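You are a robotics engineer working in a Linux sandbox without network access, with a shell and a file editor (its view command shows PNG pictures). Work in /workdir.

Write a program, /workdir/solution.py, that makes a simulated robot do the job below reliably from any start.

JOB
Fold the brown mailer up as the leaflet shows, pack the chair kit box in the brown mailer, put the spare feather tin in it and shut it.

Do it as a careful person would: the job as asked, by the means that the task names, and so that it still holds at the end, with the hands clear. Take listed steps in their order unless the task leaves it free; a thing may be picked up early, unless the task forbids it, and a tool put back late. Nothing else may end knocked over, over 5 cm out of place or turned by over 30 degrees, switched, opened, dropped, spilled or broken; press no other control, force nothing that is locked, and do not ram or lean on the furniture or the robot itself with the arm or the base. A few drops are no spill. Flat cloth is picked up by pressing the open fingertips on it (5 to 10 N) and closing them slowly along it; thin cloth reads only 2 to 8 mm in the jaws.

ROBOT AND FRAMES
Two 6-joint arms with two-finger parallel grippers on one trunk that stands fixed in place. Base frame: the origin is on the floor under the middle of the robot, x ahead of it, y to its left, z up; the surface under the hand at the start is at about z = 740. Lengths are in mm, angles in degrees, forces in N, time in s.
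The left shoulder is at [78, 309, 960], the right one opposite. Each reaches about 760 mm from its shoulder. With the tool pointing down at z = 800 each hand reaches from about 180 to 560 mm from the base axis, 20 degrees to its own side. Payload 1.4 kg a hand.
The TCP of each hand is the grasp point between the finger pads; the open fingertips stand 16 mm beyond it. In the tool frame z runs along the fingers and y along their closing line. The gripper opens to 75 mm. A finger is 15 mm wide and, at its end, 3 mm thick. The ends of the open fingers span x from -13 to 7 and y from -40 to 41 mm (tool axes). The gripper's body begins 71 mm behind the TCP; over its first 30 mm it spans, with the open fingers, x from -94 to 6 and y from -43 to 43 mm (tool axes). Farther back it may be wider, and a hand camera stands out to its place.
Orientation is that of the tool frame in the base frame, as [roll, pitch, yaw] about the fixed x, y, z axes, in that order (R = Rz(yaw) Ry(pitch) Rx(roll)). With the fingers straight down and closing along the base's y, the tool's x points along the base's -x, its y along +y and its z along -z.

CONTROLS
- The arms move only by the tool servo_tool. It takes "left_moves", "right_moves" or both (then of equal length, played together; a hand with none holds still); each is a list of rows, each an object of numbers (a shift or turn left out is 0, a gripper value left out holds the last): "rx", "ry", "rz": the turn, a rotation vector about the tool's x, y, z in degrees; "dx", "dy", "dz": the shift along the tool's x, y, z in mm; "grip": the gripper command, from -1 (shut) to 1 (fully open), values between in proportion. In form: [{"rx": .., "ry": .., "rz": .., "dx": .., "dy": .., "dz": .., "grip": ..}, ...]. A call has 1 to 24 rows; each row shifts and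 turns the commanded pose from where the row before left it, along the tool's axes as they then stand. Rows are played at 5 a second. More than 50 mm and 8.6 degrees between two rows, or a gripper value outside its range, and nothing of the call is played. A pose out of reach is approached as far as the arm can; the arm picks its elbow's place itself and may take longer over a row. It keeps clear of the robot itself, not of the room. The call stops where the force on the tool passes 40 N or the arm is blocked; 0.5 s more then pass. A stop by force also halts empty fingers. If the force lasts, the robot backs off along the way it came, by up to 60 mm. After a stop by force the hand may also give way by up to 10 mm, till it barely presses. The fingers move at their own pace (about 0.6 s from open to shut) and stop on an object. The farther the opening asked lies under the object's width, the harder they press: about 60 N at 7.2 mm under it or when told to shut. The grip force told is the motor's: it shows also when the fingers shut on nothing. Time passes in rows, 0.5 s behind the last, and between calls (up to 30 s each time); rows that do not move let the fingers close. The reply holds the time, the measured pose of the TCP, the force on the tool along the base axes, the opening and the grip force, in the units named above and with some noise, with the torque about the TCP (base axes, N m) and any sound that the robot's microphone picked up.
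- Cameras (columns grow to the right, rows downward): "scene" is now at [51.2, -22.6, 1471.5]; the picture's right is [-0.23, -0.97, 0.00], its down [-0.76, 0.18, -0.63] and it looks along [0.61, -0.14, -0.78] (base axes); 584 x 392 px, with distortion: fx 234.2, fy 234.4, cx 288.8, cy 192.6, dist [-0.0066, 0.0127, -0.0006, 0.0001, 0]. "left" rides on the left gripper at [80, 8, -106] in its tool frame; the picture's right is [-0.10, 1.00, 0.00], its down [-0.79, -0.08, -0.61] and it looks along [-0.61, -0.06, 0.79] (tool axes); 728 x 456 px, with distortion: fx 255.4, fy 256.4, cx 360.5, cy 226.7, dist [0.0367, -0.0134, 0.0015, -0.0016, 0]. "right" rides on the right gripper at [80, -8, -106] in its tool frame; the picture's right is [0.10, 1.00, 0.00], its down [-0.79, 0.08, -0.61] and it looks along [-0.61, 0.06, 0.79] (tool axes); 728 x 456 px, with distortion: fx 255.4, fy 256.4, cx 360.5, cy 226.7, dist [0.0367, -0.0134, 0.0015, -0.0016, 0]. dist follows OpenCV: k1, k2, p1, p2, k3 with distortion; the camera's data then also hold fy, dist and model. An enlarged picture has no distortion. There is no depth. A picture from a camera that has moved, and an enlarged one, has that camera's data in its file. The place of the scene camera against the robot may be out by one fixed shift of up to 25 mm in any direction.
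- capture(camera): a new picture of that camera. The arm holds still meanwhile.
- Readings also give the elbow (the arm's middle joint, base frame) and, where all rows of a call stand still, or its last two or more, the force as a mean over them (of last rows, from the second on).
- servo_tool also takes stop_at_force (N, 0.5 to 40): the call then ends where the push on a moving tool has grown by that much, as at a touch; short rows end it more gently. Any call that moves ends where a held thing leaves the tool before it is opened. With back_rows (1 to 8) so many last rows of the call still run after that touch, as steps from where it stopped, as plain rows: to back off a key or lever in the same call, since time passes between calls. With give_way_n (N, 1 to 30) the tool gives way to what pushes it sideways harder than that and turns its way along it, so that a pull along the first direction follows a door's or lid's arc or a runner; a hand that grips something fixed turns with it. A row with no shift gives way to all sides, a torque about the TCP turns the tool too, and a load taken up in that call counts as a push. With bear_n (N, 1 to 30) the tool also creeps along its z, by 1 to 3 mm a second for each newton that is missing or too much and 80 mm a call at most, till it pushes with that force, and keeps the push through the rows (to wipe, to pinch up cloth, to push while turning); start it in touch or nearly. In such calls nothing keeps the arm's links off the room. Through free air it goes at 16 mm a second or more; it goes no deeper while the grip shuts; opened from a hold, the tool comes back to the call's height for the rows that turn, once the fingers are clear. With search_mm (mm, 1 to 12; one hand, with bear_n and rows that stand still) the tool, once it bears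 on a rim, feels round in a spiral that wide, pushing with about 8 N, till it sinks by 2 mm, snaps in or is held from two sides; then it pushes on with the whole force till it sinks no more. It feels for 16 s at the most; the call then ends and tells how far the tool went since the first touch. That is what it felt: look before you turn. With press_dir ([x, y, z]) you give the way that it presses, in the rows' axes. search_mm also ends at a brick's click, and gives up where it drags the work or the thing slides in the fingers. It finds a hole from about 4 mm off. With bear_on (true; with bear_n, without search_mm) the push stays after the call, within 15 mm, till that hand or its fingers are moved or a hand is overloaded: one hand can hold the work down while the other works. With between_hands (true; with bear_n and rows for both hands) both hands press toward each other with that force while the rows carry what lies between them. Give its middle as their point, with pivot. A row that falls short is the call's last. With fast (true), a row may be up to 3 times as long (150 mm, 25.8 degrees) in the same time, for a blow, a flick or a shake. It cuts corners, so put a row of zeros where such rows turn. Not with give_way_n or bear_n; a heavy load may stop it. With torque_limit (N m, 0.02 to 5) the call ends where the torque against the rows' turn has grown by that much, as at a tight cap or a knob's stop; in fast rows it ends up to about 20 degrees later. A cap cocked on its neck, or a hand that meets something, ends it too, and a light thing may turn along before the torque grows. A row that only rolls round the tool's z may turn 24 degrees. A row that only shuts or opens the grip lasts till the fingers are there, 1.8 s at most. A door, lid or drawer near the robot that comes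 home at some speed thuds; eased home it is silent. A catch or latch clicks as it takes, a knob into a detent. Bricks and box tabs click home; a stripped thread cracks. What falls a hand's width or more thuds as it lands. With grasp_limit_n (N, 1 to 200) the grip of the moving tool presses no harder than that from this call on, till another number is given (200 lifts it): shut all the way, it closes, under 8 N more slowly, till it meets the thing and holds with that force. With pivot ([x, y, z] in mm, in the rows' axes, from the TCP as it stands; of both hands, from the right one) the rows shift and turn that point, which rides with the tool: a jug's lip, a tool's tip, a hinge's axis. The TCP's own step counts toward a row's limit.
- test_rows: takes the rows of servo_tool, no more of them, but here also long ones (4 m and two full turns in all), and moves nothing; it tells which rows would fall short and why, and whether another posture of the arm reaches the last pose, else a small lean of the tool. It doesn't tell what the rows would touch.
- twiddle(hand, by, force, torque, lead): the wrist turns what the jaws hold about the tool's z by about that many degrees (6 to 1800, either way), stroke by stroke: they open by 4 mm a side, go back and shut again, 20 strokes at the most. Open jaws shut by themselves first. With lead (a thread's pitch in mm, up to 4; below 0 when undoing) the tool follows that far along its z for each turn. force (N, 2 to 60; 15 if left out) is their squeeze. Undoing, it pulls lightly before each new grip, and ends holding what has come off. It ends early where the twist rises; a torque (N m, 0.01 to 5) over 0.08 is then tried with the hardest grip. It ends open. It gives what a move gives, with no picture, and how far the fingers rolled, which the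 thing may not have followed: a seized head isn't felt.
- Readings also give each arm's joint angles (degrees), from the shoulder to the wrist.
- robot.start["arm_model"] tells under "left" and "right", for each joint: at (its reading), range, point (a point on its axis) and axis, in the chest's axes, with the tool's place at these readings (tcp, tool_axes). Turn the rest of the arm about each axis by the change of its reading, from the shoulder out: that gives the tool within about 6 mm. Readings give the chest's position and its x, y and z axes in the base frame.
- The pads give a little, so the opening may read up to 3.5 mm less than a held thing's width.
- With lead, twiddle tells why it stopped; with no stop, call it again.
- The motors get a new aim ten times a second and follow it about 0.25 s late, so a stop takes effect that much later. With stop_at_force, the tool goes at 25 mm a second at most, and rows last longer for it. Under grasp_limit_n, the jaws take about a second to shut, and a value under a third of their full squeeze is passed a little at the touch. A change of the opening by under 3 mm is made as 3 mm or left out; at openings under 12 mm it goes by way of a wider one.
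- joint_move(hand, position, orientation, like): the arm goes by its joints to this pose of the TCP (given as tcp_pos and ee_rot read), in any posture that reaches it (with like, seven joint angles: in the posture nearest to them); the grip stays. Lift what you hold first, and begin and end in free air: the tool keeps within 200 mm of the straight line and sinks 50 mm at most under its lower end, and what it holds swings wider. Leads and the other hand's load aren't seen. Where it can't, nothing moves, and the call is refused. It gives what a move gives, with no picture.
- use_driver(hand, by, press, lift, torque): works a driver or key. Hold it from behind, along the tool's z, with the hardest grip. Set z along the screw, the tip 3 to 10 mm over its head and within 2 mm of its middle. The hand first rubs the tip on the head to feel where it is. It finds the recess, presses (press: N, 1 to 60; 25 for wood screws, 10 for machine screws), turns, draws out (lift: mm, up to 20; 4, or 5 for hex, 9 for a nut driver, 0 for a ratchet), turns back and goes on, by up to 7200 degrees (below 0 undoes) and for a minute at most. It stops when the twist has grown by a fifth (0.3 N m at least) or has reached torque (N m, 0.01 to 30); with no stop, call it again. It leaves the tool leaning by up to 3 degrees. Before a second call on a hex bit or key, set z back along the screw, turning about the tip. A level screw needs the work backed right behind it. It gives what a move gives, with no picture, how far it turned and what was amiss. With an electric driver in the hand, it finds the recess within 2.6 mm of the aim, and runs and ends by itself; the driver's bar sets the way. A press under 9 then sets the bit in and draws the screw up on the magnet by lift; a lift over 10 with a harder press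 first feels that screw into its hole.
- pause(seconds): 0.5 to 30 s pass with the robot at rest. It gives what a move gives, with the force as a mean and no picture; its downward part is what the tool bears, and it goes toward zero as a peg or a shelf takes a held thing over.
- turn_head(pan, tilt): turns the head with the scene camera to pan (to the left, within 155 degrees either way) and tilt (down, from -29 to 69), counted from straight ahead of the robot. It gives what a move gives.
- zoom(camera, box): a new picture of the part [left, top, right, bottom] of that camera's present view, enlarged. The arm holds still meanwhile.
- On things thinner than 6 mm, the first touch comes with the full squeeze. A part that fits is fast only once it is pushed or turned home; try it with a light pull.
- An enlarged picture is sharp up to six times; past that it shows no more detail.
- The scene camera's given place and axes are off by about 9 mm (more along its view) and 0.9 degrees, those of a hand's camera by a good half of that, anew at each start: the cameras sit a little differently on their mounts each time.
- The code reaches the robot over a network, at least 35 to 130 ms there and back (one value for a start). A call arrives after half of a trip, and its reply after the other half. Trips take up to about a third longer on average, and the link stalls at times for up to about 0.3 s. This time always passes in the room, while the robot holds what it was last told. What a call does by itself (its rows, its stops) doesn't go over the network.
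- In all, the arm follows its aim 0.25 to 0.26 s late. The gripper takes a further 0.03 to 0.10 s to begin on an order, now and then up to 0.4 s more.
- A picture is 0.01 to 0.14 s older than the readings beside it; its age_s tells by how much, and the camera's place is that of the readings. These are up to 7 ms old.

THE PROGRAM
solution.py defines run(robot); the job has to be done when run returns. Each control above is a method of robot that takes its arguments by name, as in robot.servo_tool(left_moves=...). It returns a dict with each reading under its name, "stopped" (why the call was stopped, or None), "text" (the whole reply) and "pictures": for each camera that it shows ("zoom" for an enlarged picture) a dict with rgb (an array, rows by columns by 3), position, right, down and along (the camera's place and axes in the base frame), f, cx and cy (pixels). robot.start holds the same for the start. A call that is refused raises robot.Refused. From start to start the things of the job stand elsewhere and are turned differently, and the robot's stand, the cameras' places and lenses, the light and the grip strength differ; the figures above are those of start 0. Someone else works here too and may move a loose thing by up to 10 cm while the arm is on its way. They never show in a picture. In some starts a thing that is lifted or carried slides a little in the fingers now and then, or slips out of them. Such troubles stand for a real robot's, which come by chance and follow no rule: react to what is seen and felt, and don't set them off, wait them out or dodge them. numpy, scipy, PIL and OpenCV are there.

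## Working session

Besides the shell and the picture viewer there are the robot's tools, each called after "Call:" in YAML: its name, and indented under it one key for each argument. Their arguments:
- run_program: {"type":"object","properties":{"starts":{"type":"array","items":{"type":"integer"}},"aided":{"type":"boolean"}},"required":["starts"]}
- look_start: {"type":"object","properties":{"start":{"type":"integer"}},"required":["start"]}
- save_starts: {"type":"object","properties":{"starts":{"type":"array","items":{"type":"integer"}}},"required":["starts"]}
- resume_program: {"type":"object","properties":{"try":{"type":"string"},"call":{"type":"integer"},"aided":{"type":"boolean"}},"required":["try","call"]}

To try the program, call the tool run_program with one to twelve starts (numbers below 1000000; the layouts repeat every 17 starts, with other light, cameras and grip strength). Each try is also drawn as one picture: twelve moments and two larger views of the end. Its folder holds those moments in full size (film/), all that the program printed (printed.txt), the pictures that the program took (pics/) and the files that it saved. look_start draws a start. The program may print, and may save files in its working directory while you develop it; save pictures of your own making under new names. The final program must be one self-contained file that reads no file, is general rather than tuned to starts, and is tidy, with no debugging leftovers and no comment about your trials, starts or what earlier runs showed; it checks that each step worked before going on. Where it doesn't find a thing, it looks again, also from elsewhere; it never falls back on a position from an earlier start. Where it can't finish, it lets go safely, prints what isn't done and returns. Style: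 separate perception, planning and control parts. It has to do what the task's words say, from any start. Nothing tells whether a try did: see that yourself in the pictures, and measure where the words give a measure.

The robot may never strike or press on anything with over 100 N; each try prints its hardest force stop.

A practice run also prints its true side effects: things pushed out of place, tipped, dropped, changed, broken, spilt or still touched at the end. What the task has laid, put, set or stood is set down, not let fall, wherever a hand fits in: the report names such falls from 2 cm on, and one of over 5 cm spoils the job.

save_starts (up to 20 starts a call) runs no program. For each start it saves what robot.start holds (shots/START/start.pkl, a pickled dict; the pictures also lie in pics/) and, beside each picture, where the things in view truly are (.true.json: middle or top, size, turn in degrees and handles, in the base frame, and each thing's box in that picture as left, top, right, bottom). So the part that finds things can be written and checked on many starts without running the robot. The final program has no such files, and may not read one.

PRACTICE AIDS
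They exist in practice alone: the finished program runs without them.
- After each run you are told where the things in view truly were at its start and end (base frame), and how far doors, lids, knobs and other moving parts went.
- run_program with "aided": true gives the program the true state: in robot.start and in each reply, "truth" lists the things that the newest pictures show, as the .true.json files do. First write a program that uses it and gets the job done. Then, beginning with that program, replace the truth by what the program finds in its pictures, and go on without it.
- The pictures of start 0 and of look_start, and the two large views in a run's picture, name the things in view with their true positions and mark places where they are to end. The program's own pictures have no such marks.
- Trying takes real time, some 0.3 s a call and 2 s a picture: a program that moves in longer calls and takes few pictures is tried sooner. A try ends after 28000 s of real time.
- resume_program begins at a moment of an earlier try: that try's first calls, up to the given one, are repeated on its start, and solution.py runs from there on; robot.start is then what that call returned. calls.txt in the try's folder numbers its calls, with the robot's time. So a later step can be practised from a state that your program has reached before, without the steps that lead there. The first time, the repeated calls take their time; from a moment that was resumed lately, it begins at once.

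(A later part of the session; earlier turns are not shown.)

```bash
cd /workdir; grep -n "def \|^class " src/c_plan.py; grep -n "GOODS\s*=" -A4 src/*.py; cat build.sh; cat src/z_dev*; ls work | tr '\n' ' '
```

```text
15:class Room:
18:    def __init__(self, table, leaflet):
21:    def gap(self, points, goods=()):
29:    def good_gap(self, name, points):
33:    def inside(self, points):
38:def joint_aim(calibration, key, place=WORLD):
46:def least(checks, count, floor=-12):
56:class Planner:
59:    def __init__(self, calibrations, room):
63:    def shy_from_body(self):
66:    def key_margin(self, hand, key, shape, spots, goods=(), beside=None):
85:    def card_margin(self, shape, spots, goods=()):
91:    def margin(self, stage, spots, goods=()):
98:    def best_spot(self, stage):
107:    def will_do(self, stage, now, best, lenience):
112:    def in_the_way(self, margin):
116:    def parking_places(self, name):
131:    def drag(self, shape, start, end):
136:    def front_wall_place(self, now, enough):
153:    def leg_margin(self, hand, keys, shape, starts, ends, goods=()):
164:    def carries(self, clamps, shape, start, goal):
166:        def rate(starts, ends):
180:    def viewpoints(self, hand, mount, spot, random):
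202:class Space:
205:    def __init__(self, planner, hand, spot, angles, other_arm, goods):
213:    def clearance(self, q, width):
227:    def route(self, start, goal, width, random, need=16):
232:        def free(a, b):
259:    def carry(self, name, start, yaw, opening, rise, ends):
#!/bin/bash
# usage: build.sh            -> final;   build.sh "dict(until=3)" -> dev
cd /workdir
python - "$1" <<'P'
import glob,sys
s='\n\n\n'.join(open(f).read().strip('\n') for f in sorted(glob.glob('src/[a-e]_*.py')))+'\n'
if sys.argv[1]: s+=open('src/z_dev.py').read()+'\n'+(sys.argv[1] if 'CFG' in sys.argv[1] else 'CFG = '+sys.argv[1])+'\n'
open('solution.py','w').write(s);compile(s,'solution.py','exec')
P


# ---------------------------------------------------------------- DEV TAIL
import pickle, time, glob, os, traceback
np.set_printoptions(precision=1, suppress=True, linewidth=190)
DEV = dict(n=0, truth=None, G=None, states={}, log=[], t0=time.time())
def pname(n):
    w=n.replace('brown mailer','').split();s={'left':1,'right':-1}.get(w[0]);r=' '.join(w[1:] if s else w)
    r={'front wall':'front','back wall':'back','tuck flap':'tuck','outer wall':'outer','wall top':'top','inner wall':'inner','lid wing':'wing'}.get(r,r)
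    return (r,s) if s else r
def short(n): return n[:2] if isinstance(n,str) else 'rl'[n[1]>0]+''.join(w[0] for w in n[0].split())
def tidy(s): return re.sub(r'\[ ','[',re.sub(r'\.(?=[ \]])','',re.sub(' +',' ',s)))
LOG=open('dev.txt','w')
def say(*a):
    LOG.write(tidy(' '.join(map(str,a)))+'\n');LOG.flush()
class Spy:
    def __init__(s,robot): s.r=robot;s.start=robot.start;s.Refused=robot.Refused
    def __getattr__(s,name):
        def call(**k):
            DEV['n']+=1;r=getattr(s.r,name)(**k)
            if r.get('truth'):
                DEV['truth']=r['truth']
                for t in r['truth']:
                    if 'brown' not in t['name'] and 'centre' in t:
                        c=vec(*t['centre']);o=DEV.setdefault(t['name'],c)
                        if norm(c-o)>1.6 and not DEV.get('carrying'): say('   MOVED',DEV['n'],t['name'],o,c-o);DEV[t['name']]=c
            if 'time_s' in r: DEV['time']=r['time_s']
            if name=='joint_move': say('   anchor',DEV['n'],k['hand'],vec(*r[k['hand']+'_tcp_pos'])-k['position'],r['stopped'])
            if name=='servo_tool':
                for l in r['text'].split('\n'):
                    if re.search('stopped|heard|out of reach|refused',l): say('   >>',DEV['n'],l[:170])
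            return r
        return call
def truth_spot(name='brown mailer'):
    t=[t for t in DEV['truth'] or [] if t['name']==name]
    if not t: return None
    s=vec(*t[0]['centre'][:2],t[0]['yaw']+90*(name=='brown mailer'))
    if DEV['G'] is None: return s
    return vec(*chain(DEV['G'],on_table(s))[0][:2],wrap(s[2]+rvec(DEV['G'][1])[2]))
def truth_angles(): return {pname(t['name']):t['now'] for t in DEV['truth'] or [] if 'now' in t}
def report(eyes):
    T=truth_angles();s=truth_spot();o=[]
    for n in PANELS:
        b=eyes.angles.get(n,0)
        if abs(b)>2 or abs(T.get(n,0))>2: o.append('%s%.0f'%(short(n),b)+('(%.0f)'%T[n] if n in T and abs(T[n]-b)>2.5 else '?'*(bool(T) and n not in T)))
    return '%s%s %s'%(eyes.spot.round(),'' if s is None else ' e%s'%(eyes.spot-s),' '.join(o))
_track=track_mailer
def track_mailer(*a):
    t=_track(*a);DEV['fits'].append('%.2f:%.0f'%(t.fit,t.score))
    v=a[0].view;pickle.dump(dict(n=DEV['n'],picture=v.picture if DEV.get('last')!=DEV['n'] else None,pose=v.pose,arms=DEV['arms'] if DEV.get('last')!=DEV['n'] else None,args=a[1:],got=tuple(t),ts=truth_spot(),ta=truth_angles()),LOOKS);LOOKS.flush();DEV['last']=DEV['n']
    return t
LOOKS=open('looks.pkl','wb')
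DEV['fits']=[]
_look=Eyes.look
def look(s,*a,**k):
    DEV['fits']=[];DEV['arms']=[tuple(np.float32(x) for x in a) for a in s.rig.in_sight()]
    try: _look(s,*a,**k)
    finally: say('  look',DEV['n'],'/'.join(DEV['fits']),report(s))
Eyes.look=look
_survey=Eyes.survey
def survey(s,*a):
    try: _survey(s,*a)
    except Trouble as e: say('survey',a,e);raise
    t=truth_spot()
    if t is not None: DEV['G']=chain(on_table(s.spot),inverse(on_table(t)))
    say('survey',s.spot,'leaflet',s.room.leaflet,'table',s.room.table,s.room.goods)
Eyes.survey=survey
_shift=Eyes.shift_world
def shift_world(s,d):
    _shift(s,d)
    if DEV['G'] is not None: DEV['G']=chain((d,np.eye(3)),DEV['G'])
Eyes.shift_world=shift_world
_good=spot_good
def spot_good(view,name,*a,**k):
    s,f=_good(view,name,*a,**k);t=truth_spot({'kit':'chair kit box','tin':'spare feather tin'}[name])
    say('   good',DEV['n'],name,s.round(),'%.2f'%f,'' if t is None else 'e%s'%vec(*(s-t)[:2],wrap(s[2]-t[2],180)*(name=='kit')));return s,f
_fit=fit_calibration
def fit_calibration(h,S):
    c,m=_fit(h,S);say('  cal',h,len(S),'misfit',m,'offsets',c.values[0],'base',c.values[4]);return c,m
_sight=Eyes.sighting
def sighting(s,h):
    try: return _sight(s,h)
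    except Trouble as e: say('   sighting',DEV['n'],e);raise
Eyes.sighting=sighting
_play=Rig.play
def play(s,hand,aims,*a,**k):
    try: _play(s,hand,aims,*a,**k)
    finally:
        if DEV.get('eyes') is not None and DEV['eyes'].spot is not None:
            P=inverse(on_table(DEV['eyes'].spot));c=s.calibrations[hand];a=chain(P,c.posture(solve(hand,s.pose(hand)))[:2]);b=chain(P,c.posture(solve(hand,s.aims[hand][:2]))[:2])
            fr=[f for f in traceback.extract_stack() if f.name not in('play','move','grip','move_hold','travel','go','go_to')][-1]
            say('     .',DEV['n'],fr.name,hand[0],len(aims),'tip',(a[0]+a[1]@TIP).round(),'lead',(b[0]+b[1]@TIP-a[0]-a[1]@TIP).round(),'%.1f'%norm(rvec(a[1].T@b[1])),'F',(P[1]@s.reading[hand+'_force']).round(),'w',s.width(hand))
Rig.play=play
for _n in ('take','carry','set_aside'):
    def _wrap(f,n):
        def g(s,*a): say('  ',n,DEV['n'],*[tuple(x) if isinstance(x,tuple) else x for x in a]);return f(s,*a)
        return g
    setattr(Hands,_n,_wrap(getattr(Hands,_n),_n))
_place=Hands.place_blank
def place_blank(s):
    st=_place(s);say('   stance',DEV['n'],*st);return st
Hands.place_blank=place_blank
_transfer=Hands.transfer
def transfer(s,*a):
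    DEV['carrying']=True
    try: _transfer(s,*a)
    finally: DEV['carrying']=False
Hands.transfer=transfer
def plain(job,index):
    e,h=job.eyes,job.hands
    return dict(index=index,cal={k:c.values if c.fitted else None for k,c in job.rig.calibrations.items()},aims={k:tuple(a) for k,a in job.rig.aims.items()},
      reading={k:v for k,v in job.rig.reading.items() if k not in('pictures','truth')},mounts=e.mounts,fix=e.fix,wide=(e.wide.picture,e.wide.pose),spot=e.spot,angles=dict(e.angles),
      room=(e.room.table,e.room.leaflet,dict(e.room.goods)),hold=h.hold and (tuple(h.hold.clamp),)+tuple(h.hold[1:]),packed=dict(e.packed),laid=set(job.laid),clicks=(job.rig.clicks,dict(job.clicks_before)),G=DEV['G'])
def restore(robot,S):
    job=Job.__new__(Job);real=robot.start;robot.start=dict(S['reading'],pictures={h:S['wide'][0] for h in SIDE});job.__init__(robot);e=job.eyes
    for k,v in S['cal'].items():
        if v is not None: job.rig.calibrations[k]=Calibration(k,v)
    job.rig.aims={k:Aim(*a) for k,a in S['aims'].items()};e.mounts,e.fix,e.spot,e.angles=S['mounts'],S['fix'],S['spot'],S['angles']
    e.wide=View(*S['wide']).balance(TABLE_MIDDLE);e.room=Room(*S['room'][:2]);e.room.goods=S['room'][2];job.hands=Hands(job.rig,e)
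    job.hands.hold=S['hold'] and Hold(Clamp(*S['hold'][0]),*S['hold'][1:]);e.packed=S['packed'];job.laid=S.get('laid',set());DEV['G']=S['G'];job.rig.clicks,job.clicks_before=S.get('clicks',(0,{s:-1 for s in (1,-1) if is_locked(e.angles,s)}));return job
def run(robot):
    robot=Spy(robot);index=0
    if CFG.get('resume'):
        name,call=CFG['resume'];S=pickle.load(open(glob.glob('/workdir/runs/%s*/states.pkl'%name)[0],'rb'))[call];DEV['n']=call;job=restore(robot,S);index=S['index']
    else:
        job=Job(robot);job.survey()
    DEV['eyes']=job.eyes;titles=[st.title for st in job.steps()];fails=0
    def save(i): DEV['states'][DEV['n']]=plain(job,i);pickle.dump(DEV['states'],open('states.pkl','wb'))
    def attempt(st):
        i=titles.index(st.title);save(i)
        if i>=CFG.get('until',99): raise SystemExit('until')
        def action():
            nonlocal fails
            say('STEP',i,st.title,'call',DEV['n'],'t=%s'%DEV.get('time'),'real %.0f'%(time.time()-DEV['t0']),job.eyes.packed or '');print(i,end=' ')
            try: st.action()
            except Trouble as e:
                say('TROUBLE',DEV['n'],e,[f.name for f in traceback.extract_tb(e.__traceback__)][2:]);fails+=1
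                if fails>CFG.get('fails',99): raise SystemExit('trouble %s'%e)
                raise
        Job.attempt(job,st._replace(action=action))
    job.attempt=attempt
    try:
        if CFG.get('test'): return CFG['test'](job)
        job.work();save(99);print('TODO' if job.todo() else 'DONE',[st.title for st in job.todo()[:1]])
    except (Trouble,SystemExit) as e: print('GAVE UP',e);say('GAVE UP',e)
    except Exception as e: say(traceback.format_exc()[-900:]);raise
    say('END',DEV['n'],DEV.get('time'),'real %.0f'%(time.time()-DEV['t0']),report(job.eyes))
base.py bodyS.pkl cal.py cal5.pkl cfg1.txt e1.py e10.py e2.py e3.py e4.py e5.py e6.py e7.py e8.py e9.py ed.py endlook.py ends130.pkl endz.py exp1.py exp1b.py exp2.py fast.py final_copy.py final_v130.py final_v135.py final_v139.py final_v141.py final_v2.py geom.py hc.pkl hc.py kin.py l.txt last.sh lay.pkl lay.py lib.py lk.py load.py m1.png m2.png m3.png m4.png m_a.txt m_b.txt mk.sh mkset.py mock.py mont.py moved.py o.txt o1.txt o2.txt packz.py plot.py pose5.pkl r.txt rect_raw.png set5.pkl sw_neg.txt sweep.sh t.py t1.py t2.py t3.py t4.py t5.py t6.py t_131.py t_back.py t_goods.py t_lid.py tiles.py views5.pkl vis.py x1.py z.sh 
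```

```bash
cd /workdir/runs; for d in 142_start227 142_start229 141_start217; do echo == $d; grep -n -i "stop" $d/calls.txt | head; done; sed -n 1,3p 142_start227/calls.txt; sed -n 70,135p 142_start227/calls.txt | cut -c1-160
```

```text
== 142_start227
== 142_start229
== 141_start217
1 0.8 s servo_tool
2 2.8 s servo_tool
3 3.7 s servo_tool
70 105.0 s capture
71 109.0 s servo_tool
72 111.9 s servo_tool
73 113.3 s servo_tool
74 114.5 s servo_tool
75 116.4 s servo_tool
76 119.0 s servo_tool
77 119.1 s zoom
78 119.7 s zoom
79 132.6 s servo_tool
80 132.7 s capture
81 134.0 s servo_tool
82 134.1 s capture
83 135.1 s servo_tool
84 135.2 s capture
85 139.2 s servo_tool
86 143.6 s servo_tool
87 145.0 s servo_tool
88 146.4 s servo_tool
89 148.2 s servo_tool
90 151.2 s servo_tool
91 151.3 s zoom
92 151.8 s zoom
93 159.6 s servo_tool
94 159.7 s zoom
95 165.5 s servo_tool
96 167.7 s servo_tool
97 167.8 s zoom
98 172.5 s servo_tool
99 172.6 s zoom
100 176.0 s servo_tool
101 178.3 s servo_tool
102 184.1 s servo_tool
103 186.5 s servo_tool
104 187.6 s pause
105 189.8 s servo_tool
106 191.2 s servo_tool
107 192.6 s servo_tool
108 195.4 s servo_tool
109 195.5 s zoom
110 197.8 s joint_move
111 201.5 s servo_tool
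112 201.6 s zoom
113 203.3 s zoom
114 208.8 s servo_tool
115 208.9 s zoom
116 212.0 s servo_tool
117 213.8 s servo_tool
118 219.6 s servo_tool
119 222.0 s servo_tool
120 223.1 s pause
121 225.3 s servo_tool
122 226.7 s servo_tool
123 228.0 s servo_tool
124 230.8 s servo_tool
125 230.9 s zoom
126 233.4 s joint_move
127 237.0 s servo_tool
128 237.1 s zoom
129 238.9 s zoom
130 244.3 s servo_tool
131 244.5 s zoom
132 247.7 s servo_tool
133 249.8 s servo_tool
134 255.7 s servo_tool
135 258.1 s servo_tool
```

```bash
cd /workdir; grep -n "def crack_stand" -B22 -A50 src/c_keys.py; sed -n 49,133p src/d_move.py
```

```text
74-    and how far it leans inward at the end of a stroke."""
75-
76-    @property
77-    def manner(self):
78-        return self.hand, self.tilt, self.roll
79-
80-
81-STANCES = [Stance(*way) for way in product(SIDE, (-60, -35, 35, 60), (0, 10, -10, 20), (0, 180), (43, 38))]
82-CREASE = -51.5
83-
84-
85-def pinch(stance, u, lean, width, grip=None):
86-    """One finger stands on the base at u and the hand leans inward about it; the other is outside the front wall.
87-
88-    While the fingers squeeze, the arm also pushes inward, so that the standing finger does not slide.
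89-    """
90-    force = vec(0, 0, -18.5) if grip is None else vec(3.5, 0, -19.5 - lean / 20)
91-    R = tool(-90 * SIDE[stance.hand], stance.tilt, stance.roll)
92-    lowest_corner = 5.5 * abs(sind(stance.tilt))
93-    return Key(vec(u, stance.v, CARD + lowest_corner), rot(Y, lean) @ R, width, force, np.sign(R[0, 1]), grip)
94-
95-
96:def crack_stand(stance):
97-    return pinch(stance, CREASE + 2, -2, 70)
98-
99-
100-def crack_keys(stance, width, lean):
101-    """With the wall pinched from its crease to its edge, rolling the hand lifts it off the table."""
102-    return [pinch(stance, CREASE - WALL + width + 1, a, width, 0) for a in np.linspace(0, lean, int(lean / 8) + 1)[1:]]
103-
104-
105-def fold_keys(stance, angle):
106-    """The stand and the stroke that carry the front wall further from this angle, right over if it is high enough."""
107-    foot, most = min(42, 70 - WALL * cosd(angle)), stance.lean
108-    rise = np.degrees(np.arcsin(min(1, (WALL * sind(angle) + foot * sind(most)) / WALL)))
109-    steps = [(3, angle + 3), (most, most + min(rise, 75))] + ([(most, most + 90), (most, most + 105)] if rise > 50 else [])
110-    stroke = []
111-    for lean, wall in steps:
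112-        width = foot * cosd(lean) + WALL * cosd(wall - lean) + 1.5 if wall - lean <= 90 else foot * sind(wall) / sind(wall - lean)
113-        stroke.append(pinch(stance, CREASE + foot, lean, width, max(0, width - 12))._replace(card={'front': wall}))
114-    return pinch(stance, CREASE + foot, 3, min(75, foot + WALL * cosd(angle) + 12)), stroke
115-
116-
117-# ---------------------------------------------------------------- holds on the mailer
118-
119-class Clamp(namedtuple('Clamp', 'hand wall along tilt roll')):
120-    """A grip on the front wall, or on the finished side wall that is on the hand's own side."""
121-
122-    @property
123-    def key(self):
124-        s = SIDE[self.hand]
125-        if self.wall == 'front':
126-            return Key(vec(CREASE, s * self.along, 32), tool(-90 * s, self.tilt, self.roll), CARD, grip=0)
127-        return Key(vec(self.along, 100 * s, 32), tool(0, self.tilt), 9, grip=0)
128-
129-
130-def front_clamp(hand, along=62, tilt=26, roll=0):
131-    return Clamp(hand, 'front', along, tilt, roll)
132-
133-
134-def side_clamp(hand, tilt=20):
135-    return Clamp(hand, 'side', -6, tilt, 0)
136-
137-
138-def free_clamps(angles):
139-    """The right wall can be gripped from when it is locked till the lid's wing stands over it; the front wall always."""
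140-    side = [side_clamp('right')] if is_locked(angles, -1) and angles.get(('wing', -1), 0) < 45 else []
141-    return side + [front_clamp(hand, v, tilt, roll) for tilt, roll, hand, v in product((26, 5), (0, 180), SIDE, (62, -45))]
142-
143-
144-def pinned(key):
145-    """A clamp that also presses the mailer on the table."""
146-    return key._replace(p=key.p - 2 * Z, force=-6 * Z)
    def note(self, reply):
        self.reading = reply
        self.clicks += bool(re.search(r'heard.*click', reply['text']))
        return reply['text']

    def pause(self, seconds):
        self.note(self.robot.pause(seconds=seconds))

    def play(self, hand, aims, pinching=False, slips=0, **options):
        """Plays the aims; card that slips out of a mere pinch is no reason to give up."""
        while aims:
            batch, aims = aims[:24], aims[24:]
            rows = [row_between(a, b) for a, b in zip([self.aims[hand]] + batch, batch)]
            text = self.note(self.robot.servo_tool(**{hand + '_moves': rows}, **options))
            self.aims[hand] = batch[-1]
            if self.reading['stopped']:
                holding, row = self.aims[OTHER[hand]], re.search(r'stopped in row (\d+)', text)
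                self.aims[hand] = Aim(*self.pose(hand), min(batch[-1].opening, self.width(hand)))
                self.aims[OTHER[hand]] = Aim(*self.pose(OTHER[hand]), holding.opening)
                self.adrift.update(SIDE)
                if not (pinching and row and 'left the tool' in text and slips < 5):
                    raise Trouble(f'the {hand} hand was stopped: {self.reading["stopped"]}')
                slips, rest = slips + 1, batch[int(row.group(1)) - 1:] + aims
                self.play(OTHER[hand], straight(self.aims[OTHER[hand]], holding, 10, 5), True, slips)
                aims = straight(self.aims[hand]._replace(opening=rest[0].opening), rest[0], 9, 5) + rest[1:]
            elif 'out of reach' in text:
                p, R = self.pose(hand)
                self.aims[hand] = Aim(batch[-1].p if 'short by 0.0 mm' in text else p, R, batch[-1].opening)
                self.adrift.add(hand)
                if aims or steps_needed(self.aims[hand], batch[-1], 25, 10) > 1:
                    raise (TooNear if "robot's body" in text else Trouble)(f'the {hand} hand fell short')

    def move(self, hand, keys, step=12, degrees=5, **options):
        """Through keys that are given in the world."""
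        aims = [self.aims[hand]]
        for key in spread(list(keys), step, degrees):
            q = np.clip(joint_aim(self.calibrations[hand], key)[1], *JOINT_RANGE.T)
            aim = Aim(*forward(hand, q)[:2], asked_opening(key))
            aims += straight(aims[-1], aim, 1.4 * step, 1.4 * degrees)
        self.play(hand, aims[1:], **options)

    def grip(self, hand, openings, **options):
        self.play(hand, [self.aims[hand]._replace(opening=opening) for opening in openings], **options)
        return self.width(hand)

    def travel(self, hand, route, opening):
        """Along straight lines in joint space, through free air, where the hand has to end up as it is told."""
        for goal in route:
            if hand in self.adrift:
                self.anchor(hand)
            start = solve(hand, self.aims[hand][:2])
            p, R = forward(hand, np.linspace(start, goal, 51))[:2]
            pace = max(norm(np.diff(p, axis=0)).max() / 46, norm(rvec(tr(R[:-1]) @ R[1:])).max() / 8.2)
            p, R = forward(hand, np.linspace(start, goal, int(50 * pace) + 2)[1:])[:2]
            self.play(hand, [Aim(*pose, opening) for pose in zip(p, R)])
        if hand in self.adrift or steps_needed(self.pose(hand), self.aims[hand], 10, 3) > 1:
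            self.anchor(hand)

    def anchor(self, hand):
        """After a stop or a shortfall it is not exactly known what the hand was told; a joint move settles that."""
        p, R, _ = self.aims[hand]
        with suppress(self.robot.Refused):
            self.note(self.robot.joint_move(hand=hand, position=p.tolist(), like=list(self.reading[hand + '_joint angles']),
                                            orientation=Rotation.from_matrix(R).as_euler('xyz', degrees=True).tolist()))
            self.adrift.discard(hand)

    def stow(self, hand):
        """From the start, before anything is known of the room: towards the shoulder, then out of the camera's view."""
        (p, R), centre = self.pose(hand), shoulder(hand)
        out = (p - centre) * [1, 1, 0]
        near = centre + out * min(1, 270 / norm(out)) + (max(p[2], 990) - centre[2]) * Z
        self.travel(hand, [solve(hand, (near, R)), PARKED[hand]], 75)

    def back_off(self, hand):
        """Out of whatever touch the hand is in: the load off, the fingers a little wider, and back the way they point."""
        p, R = self.pose(hand)
        width = self.width(hand)
        opening = min(75, width + 22) if width > 1 else 0
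        aims = straight(self.aims[hand], Aim(p, R, self.aims[hand].opening), 12, 5) + [Aim(p, R, opening)] * 4
        self.play(hand, aims + straight(aims[-1], Aim(p - 60 * R[:, 2] + 15 * Z, R, opening), 15, 5), pinching=True)


Hold = namedtuple('Hold', 'clamp spot angles')
```

```bash
cd /workdir; grep -n "^def shifted" -A3 src/*.py; grep -n "^def touch_down" -A5 src/*.py; grep -n "^def opened" -A3 src/*.py; grep -n "^def eased" -A3 src/*.py; grep -n "^def spread" -A22 src/*.py; sed -n 38,45p src/c_plan.py; grep -n "^class Calibration" -A45 src/a_model.py; ./build.sh "dict(until=3)"
```

```text
src/c_keys.py:16:def shifted(key, shift):
src/c_keys.py-17-    return key._replace(p=key.p + shift, force=NO_FORCE)
src/c_keys.py-18-
src/c_keys.py-19-
src/c_keys.py:61:def touch_down(key):
src/c_keys.py-62-    """From above into touch; only then the force is built up."""
src/c_keys.py-63-    return [shifted(key, 8 * Z), shifted(key, -4 * Z), key]
src/c_keys.py-64-
src/c_keys.py-65-
src/c_keys.py-66-DRAG_LAG = 22
src/c_keys.py:28:def opened(key, width):
src/c_keys.py-29-    return key._replace(width=width, grip=None, force=NO_FORCE)
src/c_keys.py-30-
src/c_keys.py-31-
src/c_keys.py:12:def eased(key):
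src/c_keys.py-13-    return key._replace(force=NO_FORCE)
src/c_keys.py-14-
src/c_keys.py-15-
src/c_keys.py:42:def spread(keys, step, degrees):
src/c_keys.py-43-    """The keys with as many between them as it takes to keep each step, and each change of the opening, small."""
src/c_keys.py-44-    out = keys[:1]
src/c_keys.py-45-    for a, b in zip(keys, keys[1:]):
src/c_keys.py-46-        grips = asked_opening(a), asked_opening(b)
src/c_keys.py-47-        n = max(steps_needed(a, b, step, degrees), int(np.ptp(grips) / 4))
src/c_keys.py-48-        for t in np.arange(1, n + 1) / n:
src/c_keys.py-49-            width, force, grip = (x + (y - x) * t for x, y in ((a.width, b.width), (a.force, b.force), grips))
src/c_keys.py-50-            out.append(Key(*between(a, b, t), width, force, b.finger, grip))
src/c_keys.py-51-    return out
src/c_keys.py-52-
src/c_keys.py-53-
src/c_keys.py-54-def push(angles, name, u, v, R, force=0):
src/c_keys.py-55-    """The shut fingertips against the outer face of a panel, at the point (u, v) of the blank."""
src/c_keys.py-56-    p, inward = on_panel(angles, name, u, v)
src/c_keys.py-57-    tips = 2.5 * abs(R[:, 1] @ inward) + 5.5 * abs(R[:, 0] @ inward)
src/c_keys.py-58-    return Key(p - inward * (CARD / 2 + tips), R, 0, force * inward, card=angles)
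src/c_keys.py-59-
src/c_keys.py-60-
src/c_keys.py-61-def touch_down(key):
src/c_keys.py-62-    """From above into touch; only then the force is built up."""
src/c_keys.py-63-    return [shifted(key, 8 * Z), shifted(key, -4 * Z), key]
src/c_keys.py-64-
def joint_aim(calibration, key, place=WORLD):
    """The joint readings at a key, and the aim beyond them at which the soft arm gives the key's force."""
    p, R = chain(place, key[:2])
    contact = TIP + Y * key.finger * (key.width / 2 + 1)
    q = calibration.joints_for((p - R @ contact, R))
    return q, pressing(calibration.hand, q, contact, turn(place[1], key.force))


208:class Calibration:
209-    """Where a hand and its camera truly are at given joint readings."""
210-    # Joint offsets, sag per N m, play, the camera's mount (shift, turn) and the arm's base (shift, turn).
211-    USUAL = np.array([[0] * 6, [0, .06, .06, .4, .3, .05], [0] * 6, [0] * 6, [0] * 6], float)
212-    SPREAD = np.array([[1, 1, 1, 2.5, 2.5, 2.5], [.01, .05, .05, .3, .3, .3], [.01, .15, .15, .3, .3, .3],
213-                       [4, 4, 4, .5, .5, .5], [25, 25, 25, 1.2, 1.2, 1.2]], float)
214-    MIDDLE = vec(350, -100, TABLE_Z)
215-
216-    def __init__(self, hand, values=USUAL):
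217-        self.hand, self.values, self.fitted = hand, values, values is not self.USUAL
218-        R = from_rvec(values[4, 3:])
219-        self.base = self.MIDDLE - R @ self.MIDDLE + values[4, :3], R
220-
221-    def shifted(self, shift):
222-        """The same calibration in a world frame whose coordinates are larger by shift."""
223-        return Calibration(self.hand, self.values + np.r_[np.zeros(24), shift, 0, 0, 0].reshape(5, 6))
224-
225-    def posture(self, q):
226-        g = gravity_torque(forward(self.hand, q))
227-        raw = forward(self.hand, q + self.values[0] + self.values[1] * g + self.values[2] * np.tanh(g / .05))
228-        return Posture(*chain(self.base, raw[:2]), apply(self.base, raw.joints), raw.axes @ self.base[1].T)
229-
230-    def joints_for(self, pose):
231-        """The joint readings at which the tool truly is at this pose."""
232-        goal = solve(self.hand, chain(inverse(self.base), pose))
233-        q = goal - self.values[0]
234-        for _ in range(2):
235-            g = gravity_torque(forward(self.hand, q))
236-            q = goal - self.values[0] - self.values[1] * g - self.values[2] * np.tanh(g / .05)
237-        return q
238-
239-    def camera(self, q, mount):
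240-        """The hand camera's pose, given its nominal pose in the tool frame."""
241-        return chain(self.posture(q)[:2], (mount[0] + self.values[3, :3], from_rvec(self.values[3, 3:]) @ mount[1]))
242-
243-
244-def skin(corners, step):
245-    """Points spread over the convex hull of the corners."""
246-    corners, points = np.array(corners, float), []
247-    for a, b, c in corners[ConvexHull(corners).simplices]:
248-        n = int(max(norm(b - a), norm(c - a), norm(c - b)) / step) + 1
249-        i, j = np.mgrid[:n + 1, :n + 1]
250-        points.append(a + np.outer(i[i + j <= n] / n, b - a) + np.outer(j[i + j <= n] / n, c - a))
251-    points = np.vstack([corners] + points)
252-    return np.vstack([corners, points[np.unique(np.round(points / step), axis=0, return_index=True)[1]]])
253-
```

Call:
run_program:
  starts: [227,229,217,210]
  aided: true

```text
start 227: the program ran to its end; ended at 331 s after 163 calls; force stops 1, the hardest at 40 N; side effects: none; picture: runs/143_start227/film.png
truly, at the start (base frame, mm): brown mailer middle [439.0, -318.0, 741.0], turned -112.0 degrees; chair kit box middle [381.0, 185.0, 751.0], turned 158.0 degrees; brown mailer inside top [442.0, -320.0, 743.0], turned -112.0 degrees; spare feather tin middle [475.0, -39.0, 749.0], turned -115.0 degrees; brown mailer front wall middle [361.0, -287.0, 741.0], turned to 0.0 degrees (shut 90.0, open 0.0); brown mailer right front ear middle [316.0, -401.0, 741.0], turned to -0.0 degrees (shut 90.0, open 0.0); brown mailer right outer wall middle [388.0, -444.0, 741.0], turned to -0.0 degrees (shut 90.0, open 0.0); brown mailer right wall top middle [374.0, -478.0, 741.0], turned to -0.0 degrees (shut 90.0, open 0.0); brown mailer right inner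 wall middle [361.0, -510.0, 741.0], turned to -0.0 degrees (shut 90.0, open 0.0); brown mailer right back ear middle [469.0, -463.0, 741.0], turned to 0.0 degrees (shut 90.0, open 0.0); brown mailer back wall middle [517.0, -350.0, 741.0], turned to -0.0 degrees (shut 90.0, open 0.0); brown mailer left front ear middle [408.0, -174.0, 741.0], turned to -0.0 degrees (shut 90.0, open 0.0); brown mailer left outer wall middle [489.0, -192.0, 741.0], turned to -0.0 degrees (shut 90.0, open 0.0); brown mailer left wall top middle [503.0, -159.0, 741.0], turned to -0.0 degrees (shut 90.0, open 0.0); brown mailer left back ear middle [561.0, -235.0, 741.0], turned to 0.0 degrees (shut 90.0, open 0.0); brown mailer right lid wing middle [549.0, -488.0, 741.0], turned to 0.0 degrees (shut 90.0, open 0.0)
truly, at the end (base frame, mm): brown mailer middle [347.0, -253.0, 742.0], turned -115.0 degrees; chair kit box middle [452.0, 298.0, 751.0], turned 158.0 degrees; brown mailer inside top [351.0, -255.0, 743.0], turned -115.0 degrees; spare feather tin middle [475.0, 198.0, 749.0], turned -114.0 degrees; brown mailer right inner wall middle [259.0, -440.0, 742.0], turned to -0.0 degrees (shut 90.0, open 0.0); brown mailer right wall top middle [274.0, -409.0, 742.0], turned to -0.1 degrees (shut 90.0, open 0.0); brown mailer right front ear middle [241.0, -339.0, 772.0], turned to 0.0 degrees (shut 90.0, open 0.0); brown mailer right outer wall middle [289.0, -376.0, 742.0], turned to 0.1 degrees (shut 90.0, open 0.0); brown mailer right back ear middle [370.0, -399.0, 742.0], turned to 0.2 degrees (shut 90.0, open 0.0); brown mailer right lid wing middle [448.0, -429.0, 742.0], turned to 0.1 degrees (shut 90.0, open 0.0); brown mailer front wall middle [293.0, -228.0, 773.0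], turned to 75.3 degrees (shut 90.0, open 0.0); brown mailer back wall middle [423.0, -289.0, 742.0], turned to -0.0 degrees (shut 90.0, open 0.0); brown mailer lid middle [498.0, -324.0, 742.0], turned to -0.0 degrees (shut 90.0, open 0.0)
truly, parts that move: brown mailer front wall turns from 90 (shut) to 0 (open) degrees: 0 at the start, 0 to 130.9 on the way, 75.3 at the end; brown mailer right front ear turns from 90 (shut) to 0 (open) degrees: -0 at the start, -0 to 0.1 on the way, 0 at the end; brown mailer right outer wall turns from 90 (shut) to 0 (open) degrees: -0 at the start, -0 to 0.8 on the way, 0.1 at the end; brown mailer right wall top turns from 90 (shut) to 0 (open) degrees: -0 at the start, -0.1 to -0 on the way, -0.1 at the end; brown mailer right inner wall turns from 90 (shut) to 0 (open) degrees: -0 at the start, -0.1 to -0 on the way, -0 at the end; brown mailer right back ear turns from 90 (shut) to 0 (open) degrees: 0 at the start, 0 to 0.2 on the way, 0.2 at the end; brown mailer back wall turns from 90 (shut) to 0 (open) degrees: -0 at the start, -0.1 to -0 on the way, -0 at the end; brown mailer left front ear turns from 90 (shut) to 0 (open) degrees: -0 at the start, -0 to -0 on the way, 0 at the end
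0 1 2 Trouble in the step "fold the front wall up": the right hand was stopped: stopped in row 4 (right hand): the force on the tool passed its limit at 40 N (the readings are from after the stop); the commanded pose is now the measured one
2 2 2 2 GAVE UP until

start 229: the program ran to its end; ended at 249 s after 126 calls; force stops 0; side effects: none; picture: runs/143_start229/film.png
truly, at the start (base frame, mm): brown mailer middle [416.0, -217.0, 741.0], turned -58.0 degrees; chair kit box middle [488.0, 302.0, 751.0], turned 97.0 degrees; brown mailer inside top [419.0, -215.0, 743.0], turned -58.0 degrees; spare feather tin middle [362.0, 133.0, 749.0], turned -175.0 degrees; brown mailer left outer wall middle [343.0, -102.0, 741.0], turned to -0.0 degrees (shut 90.0, open 0.0); brown mailer left front ear middle [281.0, -157.0, 741.0], turned to -0.0 degrees (shut 90.0, open 0.0); brown mailer front wall middle [345.0, -261.0, 741.0], turned to 0.0 degrees (shut 90.0, open 0.0); brown mailer left wall top middle [324.0, -71.0, 741.0], turned to -0.0 degrees (shut 90.0, open 0.0); brown mailer left back ear middle [420.0, -69.0, 741.0], turned to 0.0 degrees (shut 90.0, open 0.0); brown mailer back wall middle [487.0, -172.0, 741.0], turned to -0.0 degrees (shut 90.0, open 0.0); brown mailer left inner wall middle [305.0, -42.0, 741.0], turned to -0.0 degrees (shut 90.0, open 0.0); brown mailer right front ear middle [412.0, -364.0, 741.0], turned to -0.0 degrees (shut 90.0, open 0.0); brown mailer left lid wing middle [495.0, -30.0, 741.0], turned to 0.0 degrees (shut 90.0, open 0.0); brown mailer right outer wall middle [489.0, -332.0, 741.0], turned to -0.0 degrees (shut 90.0, open 0.0); brown mailer lid middle [557.0, -128.0, 741.0], turned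 to -0.0 degrees (shut 90.0, open 0.0); brown mailer right back ear middle [551.0, -276.0, 741.0], turned to 0.0 degrees (shut 90.0, open 0.0)
truly, at the end (base frame, mm): brown mailer middle [377.0, -249.0, 742.0], turned -55.0 degrees; chair kit box middle [488.0, 302.0, 751.0], turned 97.0 degrees; brown mailer inside top [380.0, -246.0, 743.0], turned -55.0 degrees; spare feather tin middle [362.0, 133.0, 749.0], turned -175.0 degrees; brown mailer right front ear middle [400.0, -382.0, 772.0], turned to -0.0 degrees (shut 90.0, open 0.0); brown mailer front wall middle [329.0, -282.0, 773.0], turned to 77.1 degrees (shut 90.0, open 0.0); brown mailer right outer wall middle [456.0, -360.0, 742.0], turned to 0.1 degrees (shut 90.0, open 0.0); brown mailer right wall top middle [476.0, -389.0, 742.0], turned to -0.1 degrees (shut 90.0, open 0.0); brown mailer right inner wall middle [496.0, -417.0, 742.0], turned to -0.1 degrees (shut 90.0, open 0.0); brown mailer left front ear middle [259.0, -182.0, 772.0], turned to -0.1 degrees (shut 90.0, open 0.0); brown mailer right back ear middle [515.0, -301.0, 742.0], turned to 0.9 degrees (shut 90.0, open 0.0)
truly, parts that move: brown mailer left outer wall turns from 90 (shut) to 0 (open) degrees: -0 at the start, -0 to 0.7 on the way, 0.1 at the end; brown mailer left front ear turns from 90 (shut) to 0 (open) degrees: -0 at the start, -0.1 to -0 on the way, -0.1 at the end; brown mailer front wall turns from 90 (shut) to 0 (open) degrees: 0 at the start, 0 to 131.6 on the way, 77.1 at the end; brown mailer left wall top turns from 90 (shut) to 0 (open) degrees: -0 at the start, -0.1 to -0 on the way, -0.1 at the end; brown mailer left back ear turns from 90 (shut) to 0 (open) degrees: 0 at the start, 0 to 0.5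 on the way, 0.5 at the end; brown mailer back wall turns from 90 (shut) to 0 (open) degrees: -0 at the start, -0.1 to 1.6 on the way, -0 at the end; brown mailer left inner wall turns from 90 (shut) to 0 (open) degrees: -0 at the start, -0.1 to -0 on the way, -0.1 at the end; brown mailer right front ear turns from 90 (shut) to 0 (open) degrees: -0 at the start, -0 to -0 on the way, -0 at the end
0 1 2 2 2 2 2 GAVE UP until

start 217: the program ran to its end; ended at 230 s after 124 calls; force stops 1, the hardest at 40 N; side effects: none; picture: runs/143_start217/film.png
truly, at the start (base frame, mm): brown mailer middle [357.0, -107.0, 741.0], turned -42.0 degrees; chair kit box middle [374.0, 287.0, 751.0], turned 113.0 degrees; brown mailer inside top [360.0, -104.0, 743.0], turned -42.0 degrees; spare feather tin middle [321.0, 175.0, 749.0], turned -100.0 degrees; brown mailer front wall middle [301.0, -169.0, 741.0], turned to 0.0 degrees (shut 90.0, open 0.0); brown mailer left outer wall middle [256.0, -16.0, 741.0], turned to -0.0 degrees (shut 90.0, open 0.0); brown mailer left front ear middle [211.0, -86.0, 741.0], turned to -0.0 degrees (shut 90.0, open 0.0); brown mailer back wall middle [414.0, -44.0, 741.0], turned to -0.0 degrees (shut 90.0, open 0.0); brown mailer left back ear middle [322.0, 37.0, 741.0], turned to 0.0 degrees (shut 90.0, open 0.0); brown mailer left wall top middle [230.0, 8.0, 741.0], turned to -0.0 degrees (shut 90.0, open 0.0); brown mailer left lid wing middle [383.0, 94.0, 741.0], turned to 0.0 degrees (shut 90.0, open 0.0); brown mailer left inner wall middle [204.0, 32.0, 741.0], turned to -0.0 degrees (shut 90.0, open 0.0); brown mailer right front ear middle [393.0, -250.0, 741.0], turned to -0.0 degrees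 (shut 90.0, open 0.0); brown mailer right outer wall middle [458.0, -198.0, 741.0], turned to -0.0 degrees (shut 90.0, open 0.0); brown mailer lid middle [469.0, 17.0, 741.0], turned to -0.0 degrees (shut 90.0, open 0.0); brown mailer right back ear middle [504.0, -127.0, 741.0], turned to 0.0 degrees (shut 90.0, open 0.0)
truly, at the end (base frame, mm): brown mailer middle [348.0, -161.0, 742.0], turned -41.0 degrees; chair kit box middle [374.0, 287.0, 751.0], turned 113.0 degrees; brown mailer inside top [350.0, -158.0, 743.0], turned -41.0 degrees; spare feather tin middle [321.0, 175.0, 749.0], turned -100.0 degrees; brown mailer right front ear middle [401.0, -287.0, 772.0], turned to -0.0 degrees (shut 90.0, open 0.0); brown mailer front wall middle [309.0, -206.0, 773.0], turned to 76.1 degrees (shut 90.0, open 0.0); brown mailer right outer wall middle [450.0, -251.0, 742.0], turned to 0.0 degrees (shut 90.0, open 0.0); brown mailer right wall top middle [477.0, -275.0, 742.0], turned to -0.0 degrees (shut 90.0, open 0.0); brown mailer right inner wall middle [503.0, -298.0, 742.0], turned to -0.0 degrees (shut 90.0, open 0.0)
truly, parts that move: brown mailer front wall turns from 90 (shut) to 0 (open) degrees: 0 at the start, 0 to 132.6 on the way, 76.1 at the end; brown mailer left outer wall turns from 90 (shut) to 0 (open) degrees: -0 at the start, -0 to 0.5 on the way, 0.1 at the end; brown mailer left front ear turns from 90 (shut) to 0 (open) degrees: -0 at the start, -0.3 to -0 on the way, -0.3 at the end; brown mailer back wall turns from 90 (shut) to 0 (open) degrees: -0 at the start, -0 to 0.1 on the way, -0 at the end; brown mailer left back ear turns from 90 (shut) to 0 (open) degrees: 0 at the start, 0 to 0 on the way, 0 at the end; brown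 mailer left wall top turns from 90 (shut) to 0 (open) degrees: -0 at the start, -0.1 to -0 on the way, -0.1 at the end; brown mailer left lid wing turns from 90 (shut) to 0 (open) degrees: 0 at the start, 0 to 0 on the way, 0 at the end; brown mailer left inner wall turns from 90 (shut) to 0 (open) degrees: -0 at the start, -0 to -0 on the way, -0 at the end
0 1 2 2 Trouble in the step "fold the front wall up": the right hand was stopped: stopped in row 4 (right hand): the force on the tool passed its limit at 40 N (the readings are from after the stop); the commanded pose is now the measured one
2 2 2 GAVE UP until

start 210: the program ran to its end; ended at 342 s after 175 calls; force stops 3, the hardest at 40 N; side effects: none; picture: runs/143_start210/film.png
truly, at the start (base frame, mm): brown mailer middle [439.0, -318.0, 741.0], turned -112.0 degrees; chair kit box middle [381.0, 185.0, 751.0], turned 158.0 degrees; brown mailer inside top [442.0, -320.0, 743.0], turned -112.0 degrees; spare feather tin middle [475.0, -39.0, 749.0], turned -115.0 degrees; brown mailer right front ear middle [316.0, -401.0, 741.0], turned to -0.0 degrees (shut 90.0, open 0.0); brown mailer front wall middle [361.0, -287.0, 741.0], turned to 0.0 degrees (shut 90.0, open 0.0); brown mailer right outer wall middle [388.0, -444.0, 741.0], turned to -0.0 degrees (shut 90.0, open 0.0); brown mailer right wall top middle [374.0, -478.0, 741.0], turned to -0.0 degrees (shut 90.0, open 0.0); brown mailer right back ear middle [469.0, -463.0, 741.0], turned to 0.0 degrees (shut 90.0, open 0.0); brown mailer right inner wall middle [361.0, -510.0, 741.0], turned to -0.0 degrees (shut 90.0, open 0.0); brown mailer back wall middle [517.0, -350.0, 741.0], turned to -0.0 degrees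 (shut 90.0, open 0.0); brown mailer left front ear middle [408.0, -174.0, 741.0], turned to -0.0 degrees (shut 90.0, open 0.0); brown mailer left outer wall middle [489.0, -192.0, 741.0], turned to -0.0 degrees (shut 90.0, open 0.0); brown mailer right lid wing middle [549.0, -488.0, 741.0], turned to 0.0 degrees (shut 90.0, open 0.0); brown mailer lid middle [593.0, -380.0, 741.0], turned to -0.0 degrees (shut 90.0, open 0.0); brown mailer left back ear middle [561.0, -235.0, 741.0], turned to 0.0 degrees (shut 90.0, open 0.0)
truly, at the end (base frame, mm): brown mailer middle [369.0, -262.0, 742.0], turned -115.0 degrees; chair kit box middle [450.0, 298.0, 751.0], turned 158.0 degrees; brown mailer inside top [372.0, -263.0, 743.0], turned -115.0 degrees; spare feather tin middle [476.0, 200.0, 749.0], turned -114.0 degrees; brown mailer right inner wall middle [282.0, -449.0, 742.0], turned to -0.2 degrees (shut 90.0, open 0.0); brown mailer right wall top middle [296.0, -418.0, 742.0], turned to -0.2 degrees (shut 90.0, open 0.0); brown mailer right front ear middle [263.0, -348.0, 771.0], turned to -0.1 degrees (shut 90.0, open 0.0); brown mailer right outer wall middle [311.0, -385.0, 742.0], turned to 0.2 degrees (shut 90.0, open 0.0); brown mailer right back ear middle [392.0, -408.0, 742.0], turned to 0.1 degrees (shut 90.0, open 0.0); brown mailer right lid wing middle [471.0, -437.0, 742.0], turned to 0.2 degrees (shut 90.0, open 0.0); brown mailer front wall middle [314.0, -237.0, 773.0], turned to 75.0 degrees (shut 90.0, open 0.0); brown mailer back wall middle [445.0, -297.0, 742.0], turned to -0.0 degrees (shut 90.0, open 0.0); brown mailer lid middle [520.0, -332.0, 742.0], turned to 0.1 degrees (shut 90.0, open 0.0)
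truly, parts that move: brown mailer right front ear turns from 90 (shut) to 0 (open) degrees: -0 at the start, -0.1 to 0.1 on the way, -0.1 at the end; brown mailer front wall turns from 90 (shut) to 0 (open) degrees: 0 at the start, 0 to 131 on the way, 75 at the end; brown mailer right outer wall turns from 90 (shut) to 0 (open) degrees: -0 at the start, -0 to 0.8 on the way, 0.2 at the end; brown mailer right wall top turns from 90 (shut) to 0 (open) degrees: -0 at the start, -0.2 to -0 on the way, -0.2 at the end; brown mailer right back ear turns from 90 (shut) to 0 (open) degrees: 0 at the start, 0 to 0.1 on the way, 0.1 at the end; brown mailer right inner wall turns from 90 (shut) to 0 (open) degrees: -0 at the start, -0.2 to -0 on the way, -0.2 at the end; brown mailer back wall turns from 90 (shut) to 0 (open) degrees: -0 at the start, -0.1 to -0 on the way, -0 at the end; brown mailer left front ear turns from 90 (shut) to 0 (open) degrees: -0 at the start, -0 to -0 on the way, 0 at the end
0 1 2 2 Trouble in the step "fold the front wall up": the right hand was stopped: stopped in row 4 (right hand): the force on the tool passed its limit at 40 N (the readings are from after the stop); the commanded pose is now the measured one
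2 2 Trouble in the step "fold the front wall up": the right hand was stopped: stopped in row 3 (right hand): the force on the tool passed its limit at 40 N (the readings are from after the stop); the commanded pose is now the measured one
2 Trouble in the step "fold the front wall up": the right hand was stopped: stopped in row 4 (right hand): the force on the tool passed its limit at 40 N (the readings are from after the stop); the commanded pose is now the measured one
2 2 GAVE UP until
```

```bash
cd /workdir; ./build.sh; cmp solution.py work/final_v141.py && echo restored; cd runs; for s in 227 217 210; do echo == $s; grep -B6 -A1 "passed its limit" 143_start$s/dev.txt | grep -v TROUBLE | cut -c1-140 | head -32; grep stance 143_start$s/dev.txt|head -3; done
```

```text
restored
== 227
  101 crack_front_wall r 6 tip [-87 -61 3] lead [-36 -13 -18] 7.2 F [-0 1 20] w 63.3
  102 crack_front_wall r 2 tip [-87 -61 3] lead [-36 -13 -17] 7.3 F [-1 1 20] w 63.3
  103 crack_front_wall r 9 tip [-81 -60 17] lead [18 2 -27] 4.6 F [-5 2 17] w 62.4
 >> 105 right hand out of reach, approached as far as the arm can: row 1 (row 1: the arm can't take that pose from this posture; short by 0.
  105 crack_front_wall r 2 tip [-84 -59 20] lead [20 1 -30] 0.1 F [0 1 1] w 69.4
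  106 crack_front_wall r 4 tip [-85 -61 11] lead [-1 1 -0] 0.8 F [2 0 -1] w 69.7
 >> 107 stopped in row 4 (right hand): the force on the tool passed its limit at 40 N (the readings are from after the stop); the commanded 
  107 crack_front_wall r 8 tip [-84 -60 4] lead [-0 -0 0] 0.0 F [-0 -2 0] w 69.7
  108 back_off r 10 tip [-86 -70 77] lead [2 -1 1] 0.3 F [-0 0 -3] w 74.5
 stance 97 right -60 10 0 38
 stance 113 right -60 10 0 38
 stance 131 right -60 10 0 38
== 217
 look 88 0.75:186/0.73:176 [345 -166 47] e[-0.3 -1 0 ] fr24(20)
STEP 2 fold the front wall up call 88 t=147.0 real 166 
 stance 88 right -35 -10 180 38
  89 approach r 1 tip [-82 -35 77] lead [2 -0 -1] 0.2 F [-5 4 0] w 75.0
 look 90 0.75:194 [345 -166 47] e[-0.3 -1 0 ] fr24(20)
  91 roll_front_wall r 12 tip [-81 -34 5] lead [-32 19 -20] 7.2 F [-3 -1 21] w 74.6
 >> 92 stopped in row 4 (right hand): the force on the tool passed its limit at 40 N (the readings are from after the stop); the commanded p
  92 roll_front_wall r 18 tip [-76 -36 7] lead [-0 0 0] 0.0 F [-0 0 0] w 68.9
  93 back_off r 10 tip [-75 -22 77] lead [2 -2 4] 0.8 F [0 -0 -1] w 74.8
 stance 70 right -35 -10 180 38
 stance 88 right -35 -10 180 38
 stance 98 right -35 -10 180 38
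== 210
STEP 2 fold the front wall up call 113 t=195.9 real 216 
 stance 113 right -60 10 0 38
 anchor 114 right [-1.6 0 -1.5] None
  115 approach r 1 tip [-81 -59 76] lead [1 -1 -0] 0.2 F [-2 0 -1] w 74.9
 look 116 0.64:186 [393 -280 -24] e[1.5 0.4 0 ] fr21
  117 roll_front_wall r 12 tip [-80 -61 7] lead [-33 -11 -18] 6.5 F [-2 -0 22] w 74.6
 >> 118 stopped in row 4 (right hand): the force on the tool passed its limit at 40 N (the readings are from after the stop); the commanded 
  118 roll_front_wall r 18 tip [-77 -61 8] lead [-0 0 0] 0.0 F [-0 1 0] w 68.5
  119 back_off r 10 tip [-75 -72 76] lead [3 0 6] 0.4 F [-2 0 -2] w 74.9
--
 look 137 0.58:141/0.56:137 [352 -254 -26] e[1.1 -0.3 0.3] fr32
STEP 2 fold the front wall up call 137 t=251.5 real 278 
 stance 137 right -35 0 0 38
  138 approach r 1 tip [-75 -33 73] lead [0 -2 2] 0.2 F [-2 -1 0] w 74.9
 look 139 0.56:138 [352 -254 -26] e[1.1 -0.3 0.3] fr32
  140 roll_front_wall r 10 tip [-75 -33 6] lead [-19 -9 -17] 4.1 F [-2 1 19] w 74.6
 >> 141 stopped in row 3 (right hand): the force on the tool passed its limit at 40 N (the readings are from after the stop); the commanded 
  141 roll_front_wall r 18 tip [-73 -35 8] lead [-0 0 0] 0.0 F [0 1 -0] w 68.2
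  142 back_off r 10 tip [-67 -33 80] lead [-1 -1 2] 0.7 F [2 0 -2] w 74.9
--
 good 147 tin [477 199 0] 0.84 e[0.1 -1.8 -0 ]
STEP 2 fold the front wall up call 147 t=267.9 real 298 
 stance 147 right -35 0 0 38
  148 approach r 15 tip [-75 -36 76] lead [-0 1 -1] 0.4 F [1 2 1] w 74.9
 look 149 0.56:142 [358 -256 -25] e[1.3 0.5 -0.3] fr32
  150 roll_front_wall r 11 tip [-74 -35 5] lead [-21 -7 -17] 4.8 F [-1 2 21] w 74.6
 >> 151 stopped in row 4 (right hand): the force on the tool passed its limit at 40 N (the readings are from after the stop); the commanded 
  151 roll_front_wall r 18 tip [-71 -37 7] lead [0 0 0] 0.0 F [-0 0 0] w 68.5
  152 back_off r 10 tip [-67 -35 79] lead [0 -1 4] 0.6 F [-0 1 -2] w 74.9
 stance 95 right -60 10 0 38
 stance 113 right -60 10 0 38
 stance 129 right -35 0 0 38
```

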